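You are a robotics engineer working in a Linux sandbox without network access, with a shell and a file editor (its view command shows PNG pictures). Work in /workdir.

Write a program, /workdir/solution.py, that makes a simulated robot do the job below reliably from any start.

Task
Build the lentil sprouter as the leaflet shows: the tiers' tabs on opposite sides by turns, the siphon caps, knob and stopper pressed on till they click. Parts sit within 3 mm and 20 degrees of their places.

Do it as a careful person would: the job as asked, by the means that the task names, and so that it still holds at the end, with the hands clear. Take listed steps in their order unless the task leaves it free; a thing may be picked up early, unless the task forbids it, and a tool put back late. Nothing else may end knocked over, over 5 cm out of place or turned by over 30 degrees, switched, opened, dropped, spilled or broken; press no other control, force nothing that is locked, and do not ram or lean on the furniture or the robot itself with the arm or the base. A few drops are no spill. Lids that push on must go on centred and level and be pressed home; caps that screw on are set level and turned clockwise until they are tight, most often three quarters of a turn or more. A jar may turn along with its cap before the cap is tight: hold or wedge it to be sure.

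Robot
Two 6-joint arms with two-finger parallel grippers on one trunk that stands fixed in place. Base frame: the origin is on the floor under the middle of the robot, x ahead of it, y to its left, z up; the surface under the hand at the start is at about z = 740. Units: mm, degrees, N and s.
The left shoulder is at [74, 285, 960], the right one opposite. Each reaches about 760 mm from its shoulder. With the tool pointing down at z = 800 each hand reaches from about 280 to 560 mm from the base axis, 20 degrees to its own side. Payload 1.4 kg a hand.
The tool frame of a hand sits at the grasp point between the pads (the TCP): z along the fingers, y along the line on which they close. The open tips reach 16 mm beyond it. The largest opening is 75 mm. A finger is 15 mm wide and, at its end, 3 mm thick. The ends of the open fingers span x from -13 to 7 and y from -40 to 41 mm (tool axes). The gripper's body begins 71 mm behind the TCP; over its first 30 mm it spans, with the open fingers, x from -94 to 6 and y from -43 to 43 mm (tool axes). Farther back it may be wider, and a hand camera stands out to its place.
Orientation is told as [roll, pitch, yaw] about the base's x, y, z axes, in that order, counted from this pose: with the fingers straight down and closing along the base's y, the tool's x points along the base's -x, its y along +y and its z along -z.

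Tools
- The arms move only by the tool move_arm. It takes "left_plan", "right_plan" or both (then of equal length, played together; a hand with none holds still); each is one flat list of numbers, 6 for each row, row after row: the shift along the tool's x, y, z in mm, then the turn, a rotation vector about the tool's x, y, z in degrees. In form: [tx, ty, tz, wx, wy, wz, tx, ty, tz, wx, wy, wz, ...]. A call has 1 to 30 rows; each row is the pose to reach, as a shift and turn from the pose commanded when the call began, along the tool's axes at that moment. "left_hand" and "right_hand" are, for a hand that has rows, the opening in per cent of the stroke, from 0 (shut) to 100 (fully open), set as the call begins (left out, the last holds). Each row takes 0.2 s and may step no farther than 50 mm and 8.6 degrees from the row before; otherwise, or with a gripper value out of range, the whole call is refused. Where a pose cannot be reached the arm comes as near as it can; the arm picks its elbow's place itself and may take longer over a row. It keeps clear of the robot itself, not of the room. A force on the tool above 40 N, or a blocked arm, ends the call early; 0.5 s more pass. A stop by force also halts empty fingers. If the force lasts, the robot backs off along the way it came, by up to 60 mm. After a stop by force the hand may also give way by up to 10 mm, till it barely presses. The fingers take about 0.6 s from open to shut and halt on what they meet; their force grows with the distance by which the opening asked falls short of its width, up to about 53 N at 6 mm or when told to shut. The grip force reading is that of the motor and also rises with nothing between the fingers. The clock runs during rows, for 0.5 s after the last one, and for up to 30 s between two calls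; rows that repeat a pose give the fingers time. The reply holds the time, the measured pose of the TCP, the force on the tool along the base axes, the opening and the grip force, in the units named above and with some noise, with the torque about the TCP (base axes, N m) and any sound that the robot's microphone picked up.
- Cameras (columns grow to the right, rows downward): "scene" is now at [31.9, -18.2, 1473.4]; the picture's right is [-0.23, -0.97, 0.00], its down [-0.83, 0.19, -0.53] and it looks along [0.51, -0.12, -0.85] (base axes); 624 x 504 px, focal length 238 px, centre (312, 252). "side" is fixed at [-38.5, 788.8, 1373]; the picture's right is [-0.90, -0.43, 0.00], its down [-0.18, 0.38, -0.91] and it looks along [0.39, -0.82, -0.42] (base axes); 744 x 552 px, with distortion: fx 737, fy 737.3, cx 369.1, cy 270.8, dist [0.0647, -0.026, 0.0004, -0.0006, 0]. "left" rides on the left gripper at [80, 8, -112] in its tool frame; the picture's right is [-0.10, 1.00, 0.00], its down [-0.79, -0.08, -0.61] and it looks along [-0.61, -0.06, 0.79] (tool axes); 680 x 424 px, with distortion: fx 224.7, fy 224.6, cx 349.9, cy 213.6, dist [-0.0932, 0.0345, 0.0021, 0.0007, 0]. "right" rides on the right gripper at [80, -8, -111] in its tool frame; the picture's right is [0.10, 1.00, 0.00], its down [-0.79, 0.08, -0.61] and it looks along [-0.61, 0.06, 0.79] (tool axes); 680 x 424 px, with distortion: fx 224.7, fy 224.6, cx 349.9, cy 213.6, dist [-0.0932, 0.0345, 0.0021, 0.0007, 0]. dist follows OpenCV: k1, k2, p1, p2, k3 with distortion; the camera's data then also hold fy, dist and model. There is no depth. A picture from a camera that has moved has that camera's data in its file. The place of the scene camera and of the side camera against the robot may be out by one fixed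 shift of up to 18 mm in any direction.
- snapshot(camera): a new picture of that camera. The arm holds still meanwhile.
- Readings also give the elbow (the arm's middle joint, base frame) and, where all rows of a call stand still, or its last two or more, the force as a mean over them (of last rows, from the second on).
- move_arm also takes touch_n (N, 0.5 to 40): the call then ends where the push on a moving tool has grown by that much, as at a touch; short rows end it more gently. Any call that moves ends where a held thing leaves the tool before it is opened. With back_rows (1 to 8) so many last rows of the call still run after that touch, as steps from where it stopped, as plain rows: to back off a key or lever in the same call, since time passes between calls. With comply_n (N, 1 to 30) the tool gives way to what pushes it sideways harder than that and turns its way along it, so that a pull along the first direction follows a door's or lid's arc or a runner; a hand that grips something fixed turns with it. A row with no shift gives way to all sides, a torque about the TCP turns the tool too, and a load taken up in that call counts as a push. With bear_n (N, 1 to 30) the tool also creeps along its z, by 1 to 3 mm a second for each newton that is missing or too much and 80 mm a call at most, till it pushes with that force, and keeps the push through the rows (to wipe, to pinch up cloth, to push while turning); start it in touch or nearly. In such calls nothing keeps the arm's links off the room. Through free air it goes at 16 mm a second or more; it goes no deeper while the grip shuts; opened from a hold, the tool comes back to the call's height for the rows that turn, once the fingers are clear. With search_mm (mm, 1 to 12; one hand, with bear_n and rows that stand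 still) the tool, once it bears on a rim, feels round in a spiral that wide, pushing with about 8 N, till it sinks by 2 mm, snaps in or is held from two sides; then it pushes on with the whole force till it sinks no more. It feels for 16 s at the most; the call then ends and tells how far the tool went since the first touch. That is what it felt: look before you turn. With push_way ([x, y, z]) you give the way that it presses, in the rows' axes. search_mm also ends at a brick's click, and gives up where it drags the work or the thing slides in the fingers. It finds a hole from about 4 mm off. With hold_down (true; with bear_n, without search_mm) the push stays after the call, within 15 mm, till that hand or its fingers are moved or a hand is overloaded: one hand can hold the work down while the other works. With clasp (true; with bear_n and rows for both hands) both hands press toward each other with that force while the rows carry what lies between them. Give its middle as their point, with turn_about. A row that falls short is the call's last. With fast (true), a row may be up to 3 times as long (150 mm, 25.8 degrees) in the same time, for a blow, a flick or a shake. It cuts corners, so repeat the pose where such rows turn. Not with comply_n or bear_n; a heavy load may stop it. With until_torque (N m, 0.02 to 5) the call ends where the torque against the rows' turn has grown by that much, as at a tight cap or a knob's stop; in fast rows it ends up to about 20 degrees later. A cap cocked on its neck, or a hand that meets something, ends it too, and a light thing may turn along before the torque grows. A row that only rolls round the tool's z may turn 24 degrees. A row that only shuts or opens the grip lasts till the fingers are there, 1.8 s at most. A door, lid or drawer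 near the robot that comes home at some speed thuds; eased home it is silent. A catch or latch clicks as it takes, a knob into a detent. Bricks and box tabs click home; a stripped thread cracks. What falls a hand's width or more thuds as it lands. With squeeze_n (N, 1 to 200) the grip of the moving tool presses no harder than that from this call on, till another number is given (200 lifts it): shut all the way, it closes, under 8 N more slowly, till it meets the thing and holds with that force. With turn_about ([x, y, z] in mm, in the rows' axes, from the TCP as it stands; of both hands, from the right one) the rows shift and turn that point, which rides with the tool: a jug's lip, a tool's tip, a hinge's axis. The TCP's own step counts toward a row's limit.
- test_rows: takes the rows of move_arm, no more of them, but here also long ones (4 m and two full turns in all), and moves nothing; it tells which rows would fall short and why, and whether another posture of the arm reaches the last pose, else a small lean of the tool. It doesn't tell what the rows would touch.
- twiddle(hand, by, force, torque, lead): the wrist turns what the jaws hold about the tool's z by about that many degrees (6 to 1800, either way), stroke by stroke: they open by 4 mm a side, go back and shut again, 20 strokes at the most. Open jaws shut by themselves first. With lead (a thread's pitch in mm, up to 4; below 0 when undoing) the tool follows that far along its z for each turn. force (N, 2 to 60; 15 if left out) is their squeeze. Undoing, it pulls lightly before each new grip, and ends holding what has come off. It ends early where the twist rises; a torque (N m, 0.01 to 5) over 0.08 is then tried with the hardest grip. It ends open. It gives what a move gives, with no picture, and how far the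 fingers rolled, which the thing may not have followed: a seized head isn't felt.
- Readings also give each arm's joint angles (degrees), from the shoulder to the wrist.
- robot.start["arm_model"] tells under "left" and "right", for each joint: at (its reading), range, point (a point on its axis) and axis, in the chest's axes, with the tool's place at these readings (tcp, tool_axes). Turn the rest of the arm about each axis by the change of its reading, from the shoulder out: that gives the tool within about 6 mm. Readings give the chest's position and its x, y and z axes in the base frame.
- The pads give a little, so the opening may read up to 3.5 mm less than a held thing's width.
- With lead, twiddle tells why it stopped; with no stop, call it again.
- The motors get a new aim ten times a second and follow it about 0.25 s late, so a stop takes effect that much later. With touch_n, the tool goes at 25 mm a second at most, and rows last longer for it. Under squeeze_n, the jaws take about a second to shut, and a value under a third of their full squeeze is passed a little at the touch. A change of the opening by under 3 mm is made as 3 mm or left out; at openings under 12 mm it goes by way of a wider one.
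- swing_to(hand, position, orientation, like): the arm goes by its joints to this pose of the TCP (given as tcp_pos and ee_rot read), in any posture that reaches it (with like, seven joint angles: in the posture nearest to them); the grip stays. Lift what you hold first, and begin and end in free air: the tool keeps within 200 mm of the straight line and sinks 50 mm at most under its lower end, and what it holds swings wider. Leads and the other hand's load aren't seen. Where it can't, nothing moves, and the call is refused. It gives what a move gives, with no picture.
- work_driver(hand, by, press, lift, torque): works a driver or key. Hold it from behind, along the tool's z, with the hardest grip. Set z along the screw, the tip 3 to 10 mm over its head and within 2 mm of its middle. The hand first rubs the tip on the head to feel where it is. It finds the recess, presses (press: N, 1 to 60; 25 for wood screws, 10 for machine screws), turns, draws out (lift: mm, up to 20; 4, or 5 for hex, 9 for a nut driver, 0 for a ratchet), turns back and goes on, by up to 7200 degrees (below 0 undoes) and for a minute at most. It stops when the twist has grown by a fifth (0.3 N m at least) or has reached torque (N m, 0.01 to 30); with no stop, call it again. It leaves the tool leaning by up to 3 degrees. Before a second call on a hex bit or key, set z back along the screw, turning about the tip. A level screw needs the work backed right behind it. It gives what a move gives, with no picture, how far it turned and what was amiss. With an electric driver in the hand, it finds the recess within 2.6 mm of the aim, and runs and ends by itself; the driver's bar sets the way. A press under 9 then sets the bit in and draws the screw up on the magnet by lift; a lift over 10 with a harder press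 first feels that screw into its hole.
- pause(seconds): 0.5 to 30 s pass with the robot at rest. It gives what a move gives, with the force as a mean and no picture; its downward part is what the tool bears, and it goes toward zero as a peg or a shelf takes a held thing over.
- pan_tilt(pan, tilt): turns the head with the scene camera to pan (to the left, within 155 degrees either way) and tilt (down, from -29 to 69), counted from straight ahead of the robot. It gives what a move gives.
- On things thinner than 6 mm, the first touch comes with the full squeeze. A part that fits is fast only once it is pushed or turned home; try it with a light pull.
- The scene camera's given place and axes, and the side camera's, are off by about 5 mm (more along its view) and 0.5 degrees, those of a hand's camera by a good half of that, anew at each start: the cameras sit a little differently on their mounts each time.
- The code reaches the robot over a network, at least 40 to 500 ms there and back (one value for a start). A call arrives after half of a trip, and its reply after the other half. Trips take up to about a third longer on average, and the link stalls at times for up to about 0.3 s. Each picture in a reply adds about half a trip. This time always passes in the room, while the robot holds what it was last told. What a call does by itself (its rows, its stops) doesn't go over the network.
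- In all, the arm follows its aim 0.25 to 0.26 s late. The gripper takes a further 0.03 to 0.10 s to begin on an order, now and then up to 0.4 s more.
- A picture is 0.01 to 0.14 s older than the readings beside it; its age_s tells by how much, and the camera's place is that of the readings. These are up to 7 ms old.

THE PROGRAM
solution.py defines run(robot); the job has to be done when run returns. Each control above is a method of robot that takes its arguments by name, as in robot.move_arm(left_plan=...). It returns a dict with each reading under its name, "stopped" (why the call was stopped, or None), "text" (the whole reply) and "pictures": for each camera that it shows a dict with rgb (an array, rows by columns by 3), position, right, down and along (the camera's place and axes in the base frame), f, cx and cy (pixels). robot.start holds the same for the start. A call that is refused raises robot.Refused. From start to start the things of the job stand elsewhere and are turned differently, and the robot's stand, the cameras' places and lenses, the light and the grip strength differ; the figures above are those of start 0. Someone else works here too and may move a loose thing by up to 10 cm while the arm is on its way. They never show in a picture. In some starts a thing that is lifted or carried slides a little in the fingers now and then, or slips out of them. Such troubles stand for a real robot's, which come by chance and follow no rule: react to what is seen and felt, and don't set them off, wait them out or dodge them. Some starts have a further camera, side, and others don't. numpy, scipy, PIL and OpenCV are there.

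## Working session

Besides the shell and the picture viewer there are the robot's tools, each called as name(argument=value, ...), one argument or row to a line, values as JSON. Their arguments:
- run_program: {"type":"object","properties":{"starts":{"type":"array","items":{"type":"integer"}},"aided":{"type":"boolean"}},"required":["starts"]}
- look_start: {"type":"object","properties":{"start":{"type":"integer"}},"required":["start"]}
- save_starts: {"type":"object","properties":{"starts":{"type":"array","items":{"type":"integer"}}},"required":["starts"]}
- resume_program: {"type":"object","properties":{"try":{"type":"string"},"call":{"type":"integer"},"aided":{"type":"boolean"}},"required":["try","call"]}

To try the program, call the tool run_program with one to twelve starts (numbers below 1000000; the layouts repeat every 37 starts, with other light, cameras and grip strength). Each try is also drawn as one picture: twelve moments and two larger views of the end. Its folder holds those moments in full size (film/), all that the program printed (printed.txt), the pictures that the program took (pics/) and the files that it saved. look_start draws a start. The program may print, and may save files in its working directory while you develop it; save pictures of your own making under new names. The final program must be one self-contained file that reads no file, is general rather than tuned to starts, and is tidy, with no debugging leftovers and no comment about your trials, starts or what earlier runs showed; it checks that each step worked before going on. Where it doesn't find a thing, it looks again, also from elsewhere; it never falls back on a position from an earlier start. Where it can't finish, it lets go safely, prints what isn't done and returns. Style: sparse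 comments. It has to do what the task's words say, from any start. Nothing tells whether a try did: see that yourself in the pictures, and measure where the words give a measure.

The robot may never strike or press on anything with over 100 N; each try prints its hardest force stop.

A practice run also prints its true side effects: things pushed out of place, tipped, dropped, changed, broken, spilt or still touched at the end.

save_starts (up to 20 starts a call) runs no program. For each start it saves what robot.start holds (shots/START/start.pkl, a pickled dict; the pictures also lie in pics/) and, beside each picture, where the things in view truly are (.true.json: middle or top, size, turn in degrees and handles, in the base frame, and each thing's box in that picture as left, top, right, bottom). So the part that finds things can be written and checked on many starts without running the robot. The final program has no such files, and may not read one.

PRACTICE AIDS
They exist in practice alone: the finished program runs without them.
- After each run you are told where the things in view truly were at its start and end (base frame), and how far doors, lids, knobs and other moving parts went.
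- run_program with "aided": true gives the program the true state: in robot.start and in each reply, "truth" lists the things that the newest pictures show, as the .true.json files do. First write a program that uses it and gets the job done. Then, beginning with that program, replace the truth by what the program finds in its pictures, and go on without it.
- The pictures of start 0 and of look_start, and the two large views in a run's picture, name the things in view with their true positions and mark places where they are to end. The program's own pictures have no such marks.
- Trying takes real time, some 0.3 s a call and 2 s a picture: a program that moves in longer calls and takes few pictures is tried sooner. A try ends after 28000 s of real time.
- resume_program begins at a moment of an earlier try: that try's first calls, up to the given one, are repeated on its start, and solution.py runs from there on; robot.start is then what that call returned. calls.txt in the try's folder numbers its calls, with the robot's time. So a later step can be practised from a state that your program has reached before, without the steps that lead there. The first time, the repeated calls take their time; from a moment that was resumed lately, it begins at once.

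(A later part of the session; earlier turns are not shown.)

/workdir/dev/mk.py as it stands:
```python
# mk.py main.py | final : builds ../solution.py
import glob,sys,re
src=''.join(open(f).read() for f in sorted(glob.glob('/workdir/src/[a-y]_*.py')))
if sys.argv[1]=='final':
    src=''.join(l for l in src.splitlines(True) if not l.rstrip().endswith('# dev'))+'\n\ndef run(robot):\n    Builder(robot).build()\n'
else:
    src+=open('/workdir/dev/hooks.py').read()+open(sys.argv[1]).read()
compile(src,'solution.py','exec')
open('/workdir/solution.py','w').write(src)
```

run_program(
  starts=[173003,16223,288061,424242,1,7,13,26,36,2,35,23],
  aided=true,
)

```text
start 173003: the program ran to its end; ended at 622 s after 379 calls; force stops 0; side effects: none; picture: runs/060_start173003/film.png
truly, at the start (base frame, mm): sprouter catch bowl middle [508.0, -118.0, 765.0], turned -89.0 degrees; green sprouting tier middle [540.0, -290.0, 761.0], turned -9.0 degrees; yellow sprouting tier middle [382.0, 132.0, 761.0], turned 40.0 degrees; orange sprouting tier middle [536.0, 68.0, 761.0], turned 18.0 degrees; sprouter lid middle [333.0, -366.0, 752.0], turned 171.0 degrees; siphon cap middle [447.0, -5.0, 751.0], turned -111.0 degrees; siphon cap middle [381.0, -162.0, 751.0], turned -70.0 degrees; siphon cap middle [411.0, -224.0, 749.0], turned -152.0 degrees; wooden lid knob middle [310.0, -162.0, 754.0], turned 175.0 degrees; filler stopper middle [352.0, -234.0, 752.0], turned 55.0 degrees; wing nut middle [310.0, 399.0, 750.0], turned -59.0 degrees; wing nut middle [309.0, 484.0, 750.0], turned -119.0 degrees; stuffer crosshead middle [402.0, 320.0, 751.0], turned -85.0 degrees; vent cap middle [307.0, 259.0, 748.0], turned -89.0 degrees; stuffing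 nozzle middle [339.0, 584.0, 751.0], turned -89.0 degrees; stuffer piston middle [541.0, 352.0, 822.0], turned -149.0 degrees
truly, at the end (base frame, mm): sprouter catch bowl middle [508.0, -118.0, 765.0], turned -89.0 degrees; green sprouting tier middle [509.0, -129.0, 805.0], turned -89.0 degrees; yellow sprouting tier middle [510.0, -110.0, 841.0], turned 91.0 degrees; orange sprouting tier middle [511.0, -129.0, 877.0], turned -82.0 degrees; sprouter lid middle [509.0, -120.0, 904.0], turned -83.0 degrees; siphon cap middle [510.0, -96.0, 841.0], turned -108.0 degrees; siphon cap middle [513.0, -143.0, 877.0], turned -144.0 degrees; siphon cap middle [509.0, -143.0, 805.0], turned -10.0 degrees; wooden lid knob middle [509.0, -120.0, 916.0], turned -66.0 degrees; filler stopper middle [513.0, -155.0, 915.0], turned -177.0 degrees; wing nut middle [309.0, 484.0, 750.0], turned -119.0 degrees; wing nut middle [310.0, 399.0, 750.0], turned -59.0 degrees; stuffing nozzle middle [339.0, 584.0, 751.0], turned -89.0 degrees; vent cap middle [307.0, 259.0, 748.0], turned -89.0 degrees; stuffer crosshead middle [402.0, 320.0, 751.0], turned -85.0 degrees; stuffer stand middle [500.0, 512.0, 824.0], turned -89.0 degrees
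The sprouter is built.
calls 379 time 621.5 cpu 80

start 16223: the program ran to its end; ended at 758 s after 487 calls; force stops 0; side effects: none; picture: runs/060_start16223/film.png
truly, at the start (base frame, mm): sprouter catch bowl middle [597.0, -163.0, 765.0], turned -113.0 degrees; green sprouting tier middle [669.0, -373.0, 761.0], turned -40.0 degrees; yellow sprouting tier middle [442.0, 98.0, 761.0], turned 65.0 degrees; orange sprouting tier middle [606.0, 54.0, 761.0], turned 11.0 degrees; sprouter lid middle [416.0, -316.0, 752.0], turned 138.0 degrees; siphon cap middle [438.0, -60.0, 749.0], turned 157.0 degrees; siphon cap middle [425.0, -112.0, 751.0], turned -99.0 degrees; siphon cap middle [523.0, -275.0, 749.0], turned -21.0 degrees; wooden lid knob middle [369.0, -132.0, 754.0], turned 142.0 degrees; filler stopper middle [347.0, -211.0, 752.0], turned 96.0 degrees; vent cap middle [378.0, 259.0, 748.0], turned -89.0 degrees; stuffer crosshead middle [472.0, 320.0, 751.0], turned -85.0 degrees; hand wheel middle [568.0, 257.0, 752.0], turned -89.0 degrees; wing nut middle [381.0, 399.0, 750.0], turned -59.0 degrees
truly, at the end (base frame, mm): sprouter catch bowl middle [554.0, -149.0, 765.0], turned -114.0 degrees; green sprouting tier middle [554.0, -160.0, 805.0], turned -89.0 degrees; yellow sprouting tier middle [553.0, -141.0, 841.0], turned 93.0 degrees; orange sprouting tier middle [554.0, -160.0, 877.0], turned -84.0 degrees; sprouter lid middle [554.0, -150.0, 904.0], turned -86.0 degrees; siphon cap middle [552.0, -127.0, 841.0], turned 69.0 degrees; siphon cap middle [556.0, -174.0, 877.0], turned -44.0 degrees; siphon cap middle [555.0, -174.0, 805.0], turned 76.0 degrees; wooden lid knob middle [554.0, -150.0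, 916.0], turned -104.0 degrees; filler stopper middle [557.0, -185.0, 915.0], turned -140.0 degrees; wing nut middle [380.0, 484.0, 750.0], turned -119.0 degrees; wing nut middle [381.0, 399.0, 750.0], turned -59.0 degrees; stuffing nozzle middle [410.0, 584.0, 751.0], turned -89.0 degrees; vent cap middle [378.0, 259.0, 748.0], turned -89.0 degrees; stuffer crosshead middle [472.0, 320.0, 751.0], turned -85.0 degrees
The sprouter is built.
calls 487 time 757.5 cpu 112

start 288061: the program ran to its end; ended at 782 s after 464 calls; force stops 0; side effects: none; picture: runs/060_start288061/film.png
truly, at the start (base frame, mm): sprouter catch bowl middle [543.0, -224.0, 765.0], turned -89.0 degrees; green sprouting tier middle [570.0, -478.0, 761.0], turned -132.0 degrees; yellow sprouting tier middle [410.0, -5.0, 761.0], turned 67.0 degrees; orange sprouting tier middle [571.0, -52.0, 761.0], turned 11.0 degrees; sprouter lid middle [401.0, -416.0, 752.0], turned -69.0 degrees; siphon cap middle [453.0, -146.0, 751.0], turned -78.0 degrees; siphon cap middle [399.0, -225.0, 751.0], turned -95.0 degrees; siphon cap middle [470.0, -338.0, 749.0], turned 59.0 degrees; wooden lid knob middle [326.0, -238.0, 754.0], turned -15.0 degrees; filler stopper middle [353.0, -310.0, 752.0], turned 21.0 degrees; vent cap middle [343.0, 153.0, 748.0], turned -89.0 degrees; stuffer crosshead middle [437.0, 214.0, 751.0], turned -85.0 degrees; hand wheel middle [533.0, 151.0, 752.0], turned -89.0 degrees; wing nut middle [346.0, 293.0, 750.0], turned -59.0 degrees; stuffer piston middle [576.0, 246.0, 822.0], turned -149.0 degrees
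truly, at the end (base frame, mm): sprouter catch bowl middle [543.0, -224.0, 765.0], turned -89.0 degrees; green sprouting tier middle [543.0, -235.0, 805.0], turned -90.0 degrees; yellow sprouting tier middle [544.0, -216.0, 841.0], turned 90.0 degrees; orange sprouting tier middle [544.0, -236.0, 877.0], turned -87.0 degrees; sprouter lid middle [544.0, -225.0, 904.0], turned -89.0 degrees; siphon cap middle [544.0, -202.0, 841.0], turned -138.0 degrees; siphon cap middle [545.0, -250.0, 877.0], turned -23.0 degrees; siphon cap middle [543.0, -249.0, 805.0], turned -91.0 degrees; wooden lid knob middle [544.0, -225.0, 916.0], turned 113.0 degrees; filler stopper middle [544.0, -260.0, 915.0], turned 115.0 degrees; wing nut middle [345.0, 378.0, 750.0], turned -119.0 degrees; stuffing nozzle middle [374.0, 478.0, 751.0], turned -89.0 degrees; wing nut middle [346.0, 293.0, 750.0], turned -59.0 degrees; piston seal middle [436.0, 604.0, 745.0], turned -89.0 degrees
Trouble: the green tier is not where it was.
Trouble: the stopper slipped out of the fingers.
The sprouter is built.
calls 464 time 781.4 cpu 84

start 424242: the program ran to its end; ended at 695 s after 455 calls; force stops 0; side effects: none; picture: runs/060_start424242/film.png
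truly, at the start (base frame, mm): sprouter catch bowl middle [579.0, -189.0, 765.0], turned -89.0 degrees; green sprouting tier middle [611.0, -360.0, 761.0], turned -9.0 degrees; yellow sprouting tier middle [421.0, 60.0, 761.0], turned 37.0 degrees; orange sprouting tier middle [596.0, -20.0, 761.0], turned 43.0 degrees; sprouter lid middle [411.0, -418.0, 752.0], turned 179.0 degrees; siphon cap middle [459.0, -108.0, 749.0], turned -150.0 degrees; siphon cap middle [442.0, -198.0, 751.0], turned -67.0 degrees; siphon cap middle [413.0, -152.0, 749.0], turned 29.0 degrees; wooden lid knob middle [353.0, -78.0, 754.0], turned -6.0 degrees; filler stopper middle [425.0, -259.0, 752.0], turned 23.0 degrees; vent cap middle [378.0, 188.0, 748.0], turned -89.0 degrees; stuffer crosshead middle [472.0, 250.0, 751.0], turned -85.0 degrees; wing nut middle [381.0, 328.0, 750.0], turned -59.0 degrees; hand wheel middle [568.0, 186.0, 752.0], turned -89.0 degrees
truly, at the end (base frame, mm): sprouter catch bowl middle [521.0, -244.0, 765.0], turned -90.0 degrees; green sprouting tier middle [522.0, -254.0, 805.0], turned -91.0 degrees; yellow sprouting tier middle [521.0, -235.0, 841.0], turned 90.0 degrees; orange sprouting tier middle [520.0, -254.0, 877.0], turned -92.0 degrees; sprouter lid middle [519.0, -244.0, 904.0], turned -93.0 degrees; siphon cap middle [519.0, -268.0, 877.0], turned -100.0 degrees; siphon cap middle [521.0, -268.0, 805.0], turned -79.0 degrees; siphon cap middle [521.0, -221.0, 841.0], turned -88.0 degrees; wooden lid knob middle [519.0, -244.0, 916.0], turned 103.0 degrees; filler stopper middle [518.0, -279.0, 915.0], turned 71.0 degrees; wing nut middle [380.0, 413.0, 750.0], turned -119.0 degrees; wing nut middle [381.0, 328.0, 750.0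], turned -59.0 degrees; stuffing nozzle middle [410.0, 514.0, 751.0], turned -89.0 degrees; vent cap middle [378.0, 188.0, 748.0], turned -89.0 degrees
The sprouter is built.
calls 455 time 694.6 cpu 106

start 1: the program ran to its end; ended at 665 s after 457 calls; force stops 0; side effects: none; picture: runs/060_start1/film.png
truly, at the start (base frame, mm): sprouter catch bowl middle [543.0, 176.0, 765.0], turned -44.0 degrees; green sprouting tier middle [687.0, 77.0, 761.0], turned 36.0 degrees; yellow sprouting tier middle [266.0, 249.0, 761.0], turned -96.0 degrees; orange sprouting tier middle [433.0, 318.0, 761.0], turned 51.0 degrees; sprouter lid middle [577.0, -106.0, 752.0], turned 67.0 degrees; siphon cap middle [400.0, 149.0, 749.0], turned 26.0 degrees; siphon cap middle [564.0, 37.0, 751.0], turned -45.0 degrees; siphon cap middle [424.0, 82.0, 749.0], turned 67.0 degrees; wooden lid knob middle [437.0, -30.0, 754.0], turned -25.0 degrees; filler stopper middle [377.0, 46.0, 752.0], turned 62.0 degrees; hand wheel middle [270.0, 433.0, 752.0], turned -44.0 degrees; stuffer crosshead middle [157.0, 410.0, 751.0], turned -40.0 degrees; stuffer piston middle [234.0, 532.0, 822.0], turned -104.0 degrees; leaflet middle [716.0, 354.0, 873.0], turned -44.0 degrees; wing nut middle [37.0, 402.0, 750.0], turned -14.0 degrees
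truly, at the end (base frame, mm): sprouter catch bowl middle [543.0, 175.0, 765.0], turned -44.0 degrees; green sprouting tier middle [551.0, 168.0, 805.0], turned -42.0 degrees; yellow sprouting tier middle [535.0, 181.0, 841.0], turned 141.0 degrees; orange sprouting tier middle [551.0, 168.0, 877.0], turned -41.0 degrees; sprouter lid middle [543.0, 175.0, 904.0], turned -39.0 degrees; siphon cap middle [561.0, 159.0, 805.0], turned -42.0 degrees; siphon cap middle [561.0, 159.0, 877.0], turned -68.0 degrees; siphon cap middle [524.0, 189.0, 841.0], turned -73.0 degrees; wooden lid knob middle [543.0, 175.0, 916.0], turned 116.0 degrees; filler stopper middle [571.0, 153.0, 915.0], turned 172.0 degrees; hand wheel middle [270.0, 433.0, 752.0], turned -44.0 degrees; stuffer crosshead middle [157.0, 410.0, 751.0], turned -40.0 degrees; stuffer piston middle [234.0, 532.0, 822.0], turned -104.0 degrees; wing nut middle [37.0, 402.0, 750.0], turned -14.0 degrees
The sprouter is built.
calls 457 time 665.0 cpu 86

start 7: the program ran to its end; ended at 657 s after 397 calls; force stops 0; side effects: none; picture: runs/060_start7/film.png
truly, at the start (base frame, mm): sprouter catch bowl middle [543.0, 176.0, 765.0], turned -44.0 degrees; green sprouting tier middle [686.0, 61.0, 761.0], turned 10.0 degrees; yellow sprouting tier middle [294.0, 239.0, 761.0], turned 101.0 degrees; orange sprouting tier middle [440.0, 317.0, 761.0], turned 56.0 degrees; sprouter lid middle [592.0, -120.0, 752.0], turned -26.0 degrees; siphon cap middle [394.0, 118.0, 749.0], turned -26.0 degrees; siphon cap middle [446.0, 77.0, 751.0], turned -37.0 degrees; siphon cap middle [565.0, 62.0, 749.0], turned 52.0 degrees; wooden lid knob middle [363.0, 66.0, 754.0], turned -16.0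 degrees; filler stopper middle [488.0, 29.0, 752.0], turned -84.0 degrees; hand wheel middle [270.0, 433.0, 752.0], turned -44.0 degrees; stuffer crosshead middle [157.0, 410.0, 751.0], turned -40.0 degrees; stuffer piston middle [234.0, 532.0, 822.0], turned -104.0 degrees
truly, at the end (base frame, mm): sprouter catch bowl middle [543.0, 175.0, 765.0], turned -44.0 degrees; green sprouting tier middle [549.0, 167.0, 805.0], turned -49.0 degrees; yellow sprouting tier middle [536.0, 182.0, 841.0], turned 130.0 degrees; orange sprouting tier middle [549.0, 167.0, 877.0], turned -50.0 degrees; sprouter lid middle [543.0, 176.0, 904.0], turned -49.0 degrees; siphon cap middle [527.0, 193.0, 841.0], turned -71.0 degrees; siphon cap middle [558.0, 156.0, 877.0], turned 21.0 degrees; siphon cap middle [559.0, 156.0, 805.0], turned -173.0 degrees; wooden lid knob middle [543.0, 176.0, 916.0], turned 84.0 degrees; filler stopper middle [566.0, 149.0, 915.0], turned -53.0 degrees; stuffer crosshead middle [157.0, 410.0, 751.0], turned -40.0 degrees; hand wheel middle [270.0, 433.0, 752.0], turned -44.0 degrees; stuffer piston middle [234.0, 532.0, 822.0], turned -104.0 degrees
The sprouter is built.
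calls 397 time 657.1 cpu 77

start 13: the program ran to its end; ended at 631 s after 416 calls; force stops 0; side effects: none; picture: runs/060_start13/film.png
truly, at the start (base frame, mm): sprouter catch bowl middle [543.0, 176.0, 765.0], turned -44.0 degrees; green sprouting tier middle [687.0, 77.0, 761.0], turned 36.0 degrees; yellow sprouting tier middle [278.0, 247.0, 761.0], turned 115.0 degrees; orange sprouting tier middle [439.0, 300.0, 761.0], turned 87.0 degrees; sprouter lid middle [578.0, -61.0, 752.0], turned -24.0 degrees; siphon cap middle [395.0, 142.0, 749.0], turned 33.0 degrees; siphon cap middle [487.0, 74.0, 751.0], turned -39.0 degrees; siphon cap middle [567.0, 48.0, 749.0], turned -147.0 degrees; wooden lid knob middle [387.0, 10.0, 754.0], turned -121.0 degrees; filler stopper middle [341.0, 97.0, 752.0], turned 21.0 degrees; hand wheel middle [270.0, 433.0, 752.0], turned -44.0 degrees; stuffer crosshead middle [157.0, 410.0, 751.0], turned -40.0 degrees; stuffer piston middle [234.0, 532.0, 822.0], turned -104.0 degrees
truly, at the end (base frame, mm): sprouter catch bowl middle [543.0, 176.0, 765.0], turned -44.0 degrees; green sprouting tier middle [550.0, 168.0, 805.0], turned -46.0 degrees; yellow sprouting tier middle [535.0, 183.0, 841.0], turned 134.0 degrees; orange sprouting tier middle [550.0, 168.0, 877.0], turned -45.0 degrees; sprouter lid middle [543.0, 176.0, 904.0], turned -45.0 degrees; siphon cap middle [526.0, 193.0, 841.0], turned -14.0 degrees; siphon cap middle [560.0, 158.0, 877.0], turned -25.0 degrees; siphon cap middle [560.0, 158.0, 805.0], turned 162.0 degrees; wooden lid knob middle [543.0, 176.0, 916.0], turned 3.0 degrees; filler stopper middle [568.0, 151.0, 915.0], turned 132.0 degrees; stuffer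 crosshead middle [157.0, 410.0, 751.0], turned -40.0 degrees; hand wheel middle [270.0, 433.0, 752.0], turned -44.0 degrees; stuffer piston middle [234.0, 532.0, 822.0], turned -104.0 degrees
The sprouter is built.
calls 416 time 630.9 cpu 86

start 26: the program ran to its end; ended at 726 s after 467 calls; force stops 0; side effects: none; picture: runs/060_start26/film.png
truly, at the start (base frame, mm): sprouter catch bowl middle [543.0, 176.0, 765.0], turned -44.0 degrees; green sprouting tier middle [687.0, 77.0, 761.0], turned 36.0 degrees; yellow sprouting tier middle [256.0, 244.0, 761.0], turned 137.0 degrees; orange sprouting tier middle [454.0, 314.0, 761.0], turned 83.0 degrees; sprouter lid middle [578.0, -61.0, 752.0], turned -24.0 degrees; siphon cap middle [390.0, 155.0, 749.0], turned 140.0 degrees; siphon cap middle [426.0, 212.0, 749.0], turned 102.0 degrees; siphon cap middle [533.0, 57.0, 749.0], turned -146.0 degrees; wooden lid knob middle [417.0, 32.0, 754.0], turned -51.0 degrees; filler stopper middle [472.0, 6.0, 752.0], turned -80.0 degrees; hand wheel middle [270.0, 433.0, 752.0], turned -44.0 degrees; stuffer crosshead middle [157.0, 410.0, 751.0], turned -40.0 degrees; stuffer piston middle [234.0, 532.0, 822.0], turned -104.0 degrees; wing nut middle [37.0, 402.0, 750.0], turned -14.0 degrees; leaflet middle [716.0, 354.0, 873.0], turned -44.0 degrees
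truly, at the end (base frame, mm): sprouter catch bowl middle [543.0, 176.0, 765.0], turned -44.0 degrees; green sprouting tier middle [549.0, 169.0, 805.0], turned -46.0 degrees; yellow sprouting tier middle [535.0, 183.0, 841.0], turned 132.0 degrees; orange sprouting tier middle [549.0, 169.0, 877.0], turned -48.0 degrees; sprouter lid middle [544.0, 176.0, 904.0], turned -48.0 degrees; siphon cap middle [559.0, 158.0, 877.0], turned 180.0 degrees; siphon cap middle [526.0, 194.0, 841.0], turned 157.0 degrees; siphon cap middle [559.0, 159.0, 805.0], turned 175.0 degrees; wooden lid knob middle [544.0, 176.0, 916.0], turned 43.0 degrees; filler stopper middle [567.0, 150.0, 915.0], turned -29.0 degrees; stuffer crosshead middle [157.0, 410.0, 751.0], turned -40.0 degrees; hand wheel middle [270.0, 433.0, 752.0], turned -44.0 degrees; wing nut middle [37.0, 402.0, 750.0], turned -14.0 degrees; stuffer piston middle [234.0, 532.0, 822.0], turned -104.0 degrees
The sprouter is built.
calls 467 time 725.8 cpu 111

start 36: the program ran to its end; ended at 1003 s after 598 calls; force stops 0; side effects: none; picture: runs/060_start36/film.png
truly, at the start (base frame, mm): sprouter catch bowl middle [538.0, 161.0, 765.0], turned -20.0 degrees; green sprouting tier middle [687.0, 77.0, 761.0], turned 36.0 degrees; yellow sprouting tier middle [279.0, 231.0, 761.0], turned 107.0 degrees; orange sprouting tier middle [444.0, 313.0, 761.0], turned 72.0 degrees; sprouter lid middle [577.0, -61.0, 752.0], turned -20.0 degrees; siphon cap middle [411.0, 170.0, 749.0], turned 8.0 degrees; siphon cap middle [423.0, 50.0, 749.0], turned 73.0 degrees; siphon cap middle [559.0, 38.0, 749.0], turned -68.0 degrees; wooden lid knob middle [366.0, 71.0, 754.0], turned 167.0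 degrees; filler stopper middle [497.0, 48.0, 752.0], turned 112.0 degrees; hand wheel middle [270.0, 433.0, 752.0], turned -44.0 degrees; stuffer crosshead middle [157.0, 410.0, 751.0], turned -40.0 degrees; stuffer piston middle [234.0, 532.0, 822.0], turned -104.0 degrees; leaflet middle [716.0, 354.0, 873.0], turned -44.0 degrees
truly, at the end (base frame, mm): sprouter catch bowl middle [538.0, 161.0, 765.0], turned -19.0 degrees; green sprouting tier middle [546.0, 153.0, 805.0], turned -46.0 degrees; yellow sprouting tier middle [532.0, 167.0, 841.0], turned 132.0 degrees; orange sprouting tier middle [545.0, 152.0, 877.0], turned -51.0 degrees; sprouter lid middle [538.0, 161.0, 904.0], turned -50.0 degrees; siphon cap middle [522.0, 177.0, 841.0], turned -118.0 degrees; siphon cap middle [553.0, 141.0, 877.0], turned 161.0 degrees; siphon cap middle [555.0, 143.0, 805.0], turned 169.0 degrees; wooden lid knob middle [538.0, 161.0, 916.0], turned -85.0 degrees; filler stopper middle [560.0, 134.0, 915.0], turned 111.0 degrees; hand wheel middle [270.0, 433.0, 752.0], turned -44.0 degrees; stuffer crosshead middle [157.0, 410.0, 751.0], turned -40.0 degrees; stuffer piston middle [234.0, 532.0, 822.0], turned -104.0 degrees
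Trouble: the siphon cap slipped out of the fingers.
Trouble: the siphon cap slipped out of the fingers.
The sprouter is built.
calls 598 time 1003.0 cpu 196

start 2: the program ran to its end; ended at 821 s after 516 calls; force stops 0; side effects: none; picture: runs/060_start2/film.png
truly, at the start (base frame, mm): sprouter catch bowl middle [649.0, -189.0, 765.0], turned -89.0 degrees; green sprouting tier middle [682.0, -360.0, 761.0], turned -9.0 degrees; yellow sprouting tier middle [497.0, 58.0, 761.0], turned 58.0 degrees; orange sprouting tier middle [675.0, -11.0, 761.0], turned 6.0 degrees; sprouter lid middle [507.0, -381.0, 752.0], turned -69.0 degrees; siphon cap middle [463.0, -172.0, 749.0], turned -164.0 degrees; siphon cap middle [582.0, -272.0, 751.0], turned -109.0 degrees; siphon cap middle [453.0, -244.0, 749.0], turned -149.0 degrees; wooden lid knob middle [400.0, -151.0, 754.0], turned -168.0 degrees; filler stopper middle [428.0, -279.0, 752.0], turned 11.0 degrees; vent cap middle [449.0, 188.0, 748.0], turned -89.0 degrees; wing nut middle [452.0, 328.0, 750.0], turned -59.0 degrees; stuffer crosshead middle [543.0, 250.0, 751.0], turned -85.0 degrees
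truly, at the end (base frame, mm): sprouter catch bowl middle [587.0, -134.0, 765.0], turned -91.0 degrees; green sprouting tier middle [587.0, -145.0, 805.0], turned -88.0 degrees; yellow sprouting tier middle [587.0, -125.0, 841.0], turned 95.0 degrees; orange sprouting tier middle [590.0, -145.0, 877.0], turned -82.0 degrees; sprouter lid middle [588.0, -134.0, 904.0], turned -83.0 degrees; siphon cap middle [587.0, -159.0, 805.0], turned 2.0 degrees; siphon cap middle [585.0, -111.0, 841.0], turned -71.0 degrees; siphon cap middle [592.0, -159.0, 877.0], turned 123.0 degrees; wooden lid knob middle [588.0, -134.0, 916.0], turned -49.0 degrees; filler stopper middle [592.0, -169.0, 915.0], turned 127.0 degrees; wing nut middle [451.0, 413.0, 750.0], turned -119.0 degrees; wing nut middle [452.0, 328.0, 750.0], turned -59.0 degrees; stuffing nozzle middle [480.0, 514.0, 751.0], turned -89.0 degrees
Trouble: the bowl is not where it was.
Trouble: the siphon cap is not where it was.
The sprouter is built.
calls 516 time 820.6 cpu 127

start 35: the program ran to its end; ended at 806 s after 486 calls; force stops 0; side effects: none; picture: runs/060_start35/film.png
truly, at the start (base frame, mm): sprouter catch bowl middle [648.0, -192.0, 765.0], turned -102.0 degrees; green sprouting tier middle [682.0, -360.0, 761.0], turned -9.0 degrees; yellow sprouting tier middle [496.0, 26.0, 761.0], turned 45.0 degrees; orange sprouting tier middle [677.0, -17.0, 761.0], turned 11.0 degrees; sprouter lid middle [499.0, -420.0, 752.0], turned -58.0 degrees; siphon cap middle [561.0, -76.0, 749.0], turned -52.0 degrees; siphon cap middle [500.0, -121.0, 751.0], turned -113.0 degrees; siphon cap middle [537.0, -143.0, 749.0], turned 60.0 degrees; wooden lid knob middle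 [447.0, -158.0, 754.0], turned 30.0 degrees; filler stopper middle [552.0, -328.0, 752.0], turned -123.0 degrees; vent cap middle [449.0, 188.0, 748.0], turned -89.0 degrees; stuffer crosshead middle [543.0, 250.0, 751.0], turned -85.0 degrees; wing nut middle [452.0, 328.0, 750.0], turned -59.0 degrees
truly, at the end (base frame, mm): sprouter catch bowl middle [516.0, -249.0, 765.0], turned -101.0 degrees; green sprouting tier middle [516.0, -258.0, 805.0], turned -86.0 degrees; yellow sprouting tier middle [516.0, -239.0, 841.0], turned 93.0 degrees; orange sprouting tier middle [518.0, -259.0, 877.0], turned -85.0 degrees; sprouter lid middle [516.0, -249.0, 904.0], turned -85.0 degrees; siphon cap middle [519.0, -273.0, 877.0], turned 54.0 degrees; siphon cap middle [515.0, -225.0, 841.0], turned 120.0 degrees; siphon cap middle [517.0, -272.0, 805.0], turned 78.0 degrees; wooden lid knob middle [516.0, -249.0, 916.0], turned 25.0 degrees; filler stopper middle [519.0, -284.0, 915.0], turned 171.0 degrees; wing nut middle [451.0, 413.0, 750.0], turned -119.0 degrees; wing nut middle [452.0, 328.0, 750.0], turned -59.0 degrees; stuffing nozzle middle [480.0, 514.0, 751.0], turned -89.0 degrees
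The sprouter is built.
calls 486 time 805.9 cpu 103

start 23: the program ran to its end; ended at 841 s after 497 calls; force stops 0; side effects: none; picture: runs/060_start23/film.png
truly, at the start (base frame, mm): sprouter catch bowl middle [608.0, -152.0, 765.0], turned -107.0 degrees; green sprouting tier middle [646.0, -325.0, 761.0], turned -9.0 degrees; yellow sprouting tier middle [472.0, 93.0, 761.0], turned 39.0 degrees; orange sprouting tier middle [646.0, 40.0, 761.0], turned 14.0 degrees; sprouter lid middle [467.0, -385.0, 752.0], turned -66.0 degrees; siphon cap middle [491.0, -243.0, 749.0], turned -34.0 degrees; siphon cap middle [486.0, -179.0, 751.0], turned -92.0 degrees; siphon cap middle [416.0, -270.0, 749.0], turned -82.0 degrees; wooden lid knob middle [431.0, -192.0, 754.0], turned -104.0 degrees; filler stopper middle [463.0, -120.0, 752.0], turned -18.0 degrees; vent cap middle [413.0, 224.0, 748.0], turned -89.0 degrees; stuffer crosshead middle [508.0, 285.0, 751.0], turned -85.0 degrees; wing nut middle [416.0, 364.0, 750.0], turned -59.0 degrees; hand wheel middle [604.0, 221.0, 752.0], turned -89.0 degrees
truly, at the end (base frame, mm): sprouter catch bowl middle [579.0, -131.0, 765.0], turned -108.0 degrees; green sprouting tier middle [579.0, -142.0, 805.0], turned -90.0 degrees; yellow sprouting tier middle [579.0, -122.0, 841.0], turned 92.0 degrees; orange sprouting tier middle [579.0, -142.0, 877.0], turned -85.0 degrees; sprouter lid middle [579.0, -131.0, 904.0], turned -87.0 degrees; siphon cap middle [579.0, -156.0, 805.0], turned -16.0 degrees; siphon cap middle [579.0, -108.0, 841.0], turned -28.0 degrees; siphon cap middle [580.0, -156.0, 877.0], turned 164.0 degrees; wooden lid knob middle [579.0, -131.0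, 916.0], turned 19.0 degrees; filler stopper middle [581.0, -166.0, 915.0], turned 33.0 degrees; wing nut middle [415.0, 449.0, 750.0], turned -119.0 degrees; wing nut middle [416.0, 364.0, 750.0], turned -59.0 degrees; stuffing nozzle middle [445.0, 549.0, 751.0], turned -89.0 degrees; vent cap middle [413.0, 224.0, 748.0], turned -89.0 degrees
The sprouter is built.
calls 497 time 840.9 cpu 101
```

```bash
cd /workdir && for d in runs/060_*; do echo == $d; grep -E "LEAN|Error|TROUBLE" $d/out.txt | sed -E 's/ +/ /g; s/\[ /[/g; s/ \]/]/g; s/^ ?[0-9]+ [0-9.]+ (LEAN )?//' | cut -c1-150; done
```

```text
== runs/060_start1
true [0.6 -0.3] [-0.2 -0.3] [0.5 -0.4] [0. 0.]
view True True [0.39 1.17]
view True True [0.41 0.49]
end true [0.6 -0.3] [-0.2 -0.3] [0.5 -0.4] [0. 0.]
== runs/060_start13
true [0.1 -0.8] [-1.1 -0.2] [-0.1 -0.9] [0. 0.]
view True True [0.68 0.6]
view True True [0.77 0.11]
end true [0.1 -0.8] [-1.1 -0.2] [-0.1 -0.9] [0. 0.]
== runs/060_start16223
true [-0.2 -1.] [-0.5 -2.] [-1. -1.1] [0. -1.]
view True True [0.03 -0.27]
view True True [0.38 -0.5]
end true [-0.2 -1.] [-0.5 -2.] [-1. -1.1] [0. -1.]
== runs/060_start173003
true [0.8 -1.] [2.2 -2.] [1.6 -1.1] [1. -2.]
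view True True [0.49 -0.88]
view True False [0.95 -1.06]
end true [0.8 -1.] [2.2 -2.] [1.6 -1.1] [1. -2.]
== runs/060_start2
TROUBLE the bowl is not where it was 
TROUBLE the siphon cap is not where it was 
true [-0.3 -1.] [0.9 -1.] [1.6 -1.1] [1. 0.]
view True True [0.93 0.56]
view True False [1.36 0.32]
end true [-0.3 -1.] [0.9 -1.] [1.6 -1.1] [1. 0.]
== runs/060_start23
true [0. -1.] [0.3 -1.] [1.1 -0.] [1. -1.]
view True True [1.81 -0.63]
view True False [2.05 -0.76]
slid true [0. -1.] [0.3 -1.] [-0.9 -1.] [-1. -1.]
view True True [-0.77 -1.45]
view True False [-0.7 -1.52]
slid true [0. -1.] [0.3 -1.] [-0.9 -1.] [0. 0.]
view True True [0.76 -0.55]
view True False [0.89 -0.62]
end true [0. -1.] [0.3 -1.] [-0.9 -1.] [0. 0.]
== runs/060_start26
true [-0.9 0.2] [-1.3 -0.4] [-0.7 0.4] [1. 0.]
view True True [0.99 0.57]
view True True [0.94 0.3]
end true [-0.9 0.2] [-1.3 -0.4] [-0.7 0.4] [1. 0.]
== runs/060_start288061
TROUBLE the green tier is not where it was 
TROUBLE the stopper slipped out of the fingers 
true [0. -1.] [1. -2.] [0.5 -2.] [-1. -3.]
view True True [-1.63 -2.2]
view True True [-1.25 -2.54]
slid true [0. -1.] [1. -2.] [0.5 -2.] [1. -1.]
view True True [0.01 -0.79]
view True True [0.24 -0.84]
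end true [0. -1.] [1. -2.] [0.5 -2.] [1. -1.]
== runs/060_start35
true [-0.7 1.] [0.5 0.] [1.1 -0.] [0. 0.]
view True True [0.47 0.66]
view True True [0.65 0.5]
end true [-0.7 1.] [0.5 0.] [1.1 -0.] [0. 0.]
== runs/060_start36
TROUBLE the siphon cap slipped out of the fingers 
TROUBLE the siphon cap slipped out of the fingers 
true [1.1 -0.8] [0.7 -1.4] [0.7 -1.2] [2. -2.]
view True True [1.56 -1.41]
view True True [1.55 -1.79]
slid true [1.1 -0.8] [0.7 -1.4] [0.7 -1.2] [0. 0.]
view True True [-0.29 0.21]
view True True [-0.39 -0.01]
end true [1.1 -0.8] [0.7 -1.4] [0.7 -1.2] [0. 0.]
== runs/060_start424242
true [1.2 -0.] [0. -1.] [-0.7 -0.] [-2. 0.]
view True True [-0.84 0.34]
view True True [-0.83 0.17]
end true [1.2 -0.] [0. -1.] [-0.7 -0.] [-2. 0.]
== runs/060_start7
true [-0.6 -0.5] [-0.6 -0.7] [-0.4 -0.3] [0. 1.]
view True True [1.07 0.26]
view True True [1.08 -0.04]
end true [-0.6 -0.5] [-0.6 -0.7] [-0.4 -0.3] [0. 1.]
```

```bash
cd /workdir/dev && python mk.py final && cp ../solution.py final_v4.py && diff final_v3.py final_v4.py; sed -n 1,16p ../solution.py; awk 'length>120{print FILENAME": "FNR}' ../solution.py; grep -nE "log\(|side\(self|save_state|# dev|truth|open\(" ../solution.py; cd .. && python dev/unused.py 2>&1 | tail -5
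```

```text
537a538,543
>     def nudge(self, goal):
>         """A short level move, repeated while friction holds the tool back."""
>         for _ in range(3):
>             if norm(origin(self.pose - goal)[:2]) > 0.7:
>                 self.go(goal)
> 
1568c1574,1575
<     def take(self, arm, part, hold):
---
>     def grasp(self, arm, part, hold):
>         """Shuts the fingers on a part, and gives its pose between them."""
1586a1594,1597
>         return pose
> 
>     def take(self, arm, part, hold):
>         kind, pose = part.kind, self.grasp(arm, part, hold)
1715c1726,1727
<         self.ready, self.troubles, self.doubts = False, 0, []
---
>         self.ready = self.centred = False
>         self.troubles, self.slides, self.doubts = 0, 0, []
1839,1842c1851
<         goal = shift(*way * length / norm(way)) @ raised
<         for _ in range(3):
<             if norm(origin(arm.pose - goal)[:2]) > 0.7:
<                 arm.go(goal)
---
>         arm.nudge(shift(*way * length / norm(way)) @ raised)
1934a1944,1987
>     def measure_lean(self):
>         """The way from the lid to the bowl's axis, from two slanting views of the whole stack; None if not seen."""
>         arm, lid, seen = self.main, self.lid, False
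>         lid.put(lid.pose, 3, 0.4)
>         for swing_wish in (-35, 35):
>             middle = (lid.middle + self.bowl.middle) / 2
>             poses, distance, swing, _, room = self.viewpoints(arm, middle, (230, 260, 300, 350), (25, 38))
>             if (room > 20).any():
>                 eye = origin(poses @ arm.mount) - lid.middle
>                 dip = np.degrees(np.arcsin(eye[:, 2] / norm(eye)))
>                 merit = np.minimum(room, 25) * 6 - distance / 2 - np.abs(swing - swing_wish) - 4 * np.abs(dip - 35)
>                 self.travel(arm, poses[np.argmax(np.where(room > 20, merit, -np.inf) - self.bad_luck(poses))], STROKE)
>                 view = self.look(arm)
>                 seen |= lid.seen is view
>         return (self.bowl.mark.point - lid.mark.point) * [1, 1, 0] if seen else None
> 
>     def centre_lid(self):
>         """The play of the nested parts adds up, so the lid is slid by its knob until it is over the bowl's axis."""
>         way = self.measure_lean()
>         while way is not None and norm(way) > 1.5 and self.slides < 3:
>             self.slides += 1
>             self.slide_lid(way)
>             way = self.measure_lean()
>         if way is None or norm(way) > 3:
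>             self.doubts.append("the lid was not seen to be within 3 mm of the bowl's axis")
>         self.centred = True
> 
>     def slide_lid(self, way):
>         arm, lid, knob = self.main, self.lid, self.knob
>         for part in (knob, self.stopper):
>             x, z, sink = FITS[part.kind]
>             part.put(lid.pose @ shift(x, 0, z - sink), 3, 3)
>         merit, hold = self.choose(arm, knob, knob.pose[None], np.zeros(1))
>         if not np.isfinite(merit):
>             raise Failed('the fingers cannot get at the knob')
>         self.grasp(arm, knob, hold)
>         # The jaws have moved the knob to their middle already; some of the move is lost in the soft joints.
>         across = arm.pose[:3, 1] * [1, 1, 0]
>         done = across * (across @ origin(arm.pose - lid.pose))
>         arm.nudge(shift(*way * (min(norm(way), 4) + 0.7) / norm(way) - done) @ arm.pose)
>         arm.set_gap(KNOB.opening, 4)
>         lid.put(shift(*way) @ lid.pose, 3, 0.4)
>         arm.rise(RISE)
> 
1974a2028
>         steps += [('centring the lid', self.centre_lid, self.centred)]
"""Builds the lentil sprouter: bowl, three tiers with their siphon caps, lid, knob and stopper.

Poses are 4x4 matrices in the base frame (mm, degrees). The arms read their own pose some degrees
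wrong, so every picture from a hand also refines a model of that error.
"""
from functools import partial

import cv2
import numpy as np
from scipy import ndimage
from scipy.spatial.transform import Rotation

TABLE = 740.0
X, Y, Z = 0, 1, 2


164:    chroma = np.log(smooth / smooth[..., 1:2])[smooth[..., 1] > 50]
171:    table = colours[np.argmax(np.log(counts[peaks]) - 15 * colours.sum(1))]
1298:        hole = np.log((ring + 0.05) / (view.sample(light, inner).mean(1) + 0.05)) * view.shows(outer).all(1)
1352:        return np.sign(facing) * np.clip(np.log(ratio / 0.77) / 0.17, -1, 1) * min(width / 10, 1)
1552:            ease = 60 * np.log(np.clip(room, 1, 14)) + 30 * np.minimum(room - 1, 0)
1553:            merit[batch] = np.where(room > least, ease, -np.inf) + 20 * np.log(np.minimum(reach[batch], 15) + 2)
attrs set()
def run
undefined set()
```

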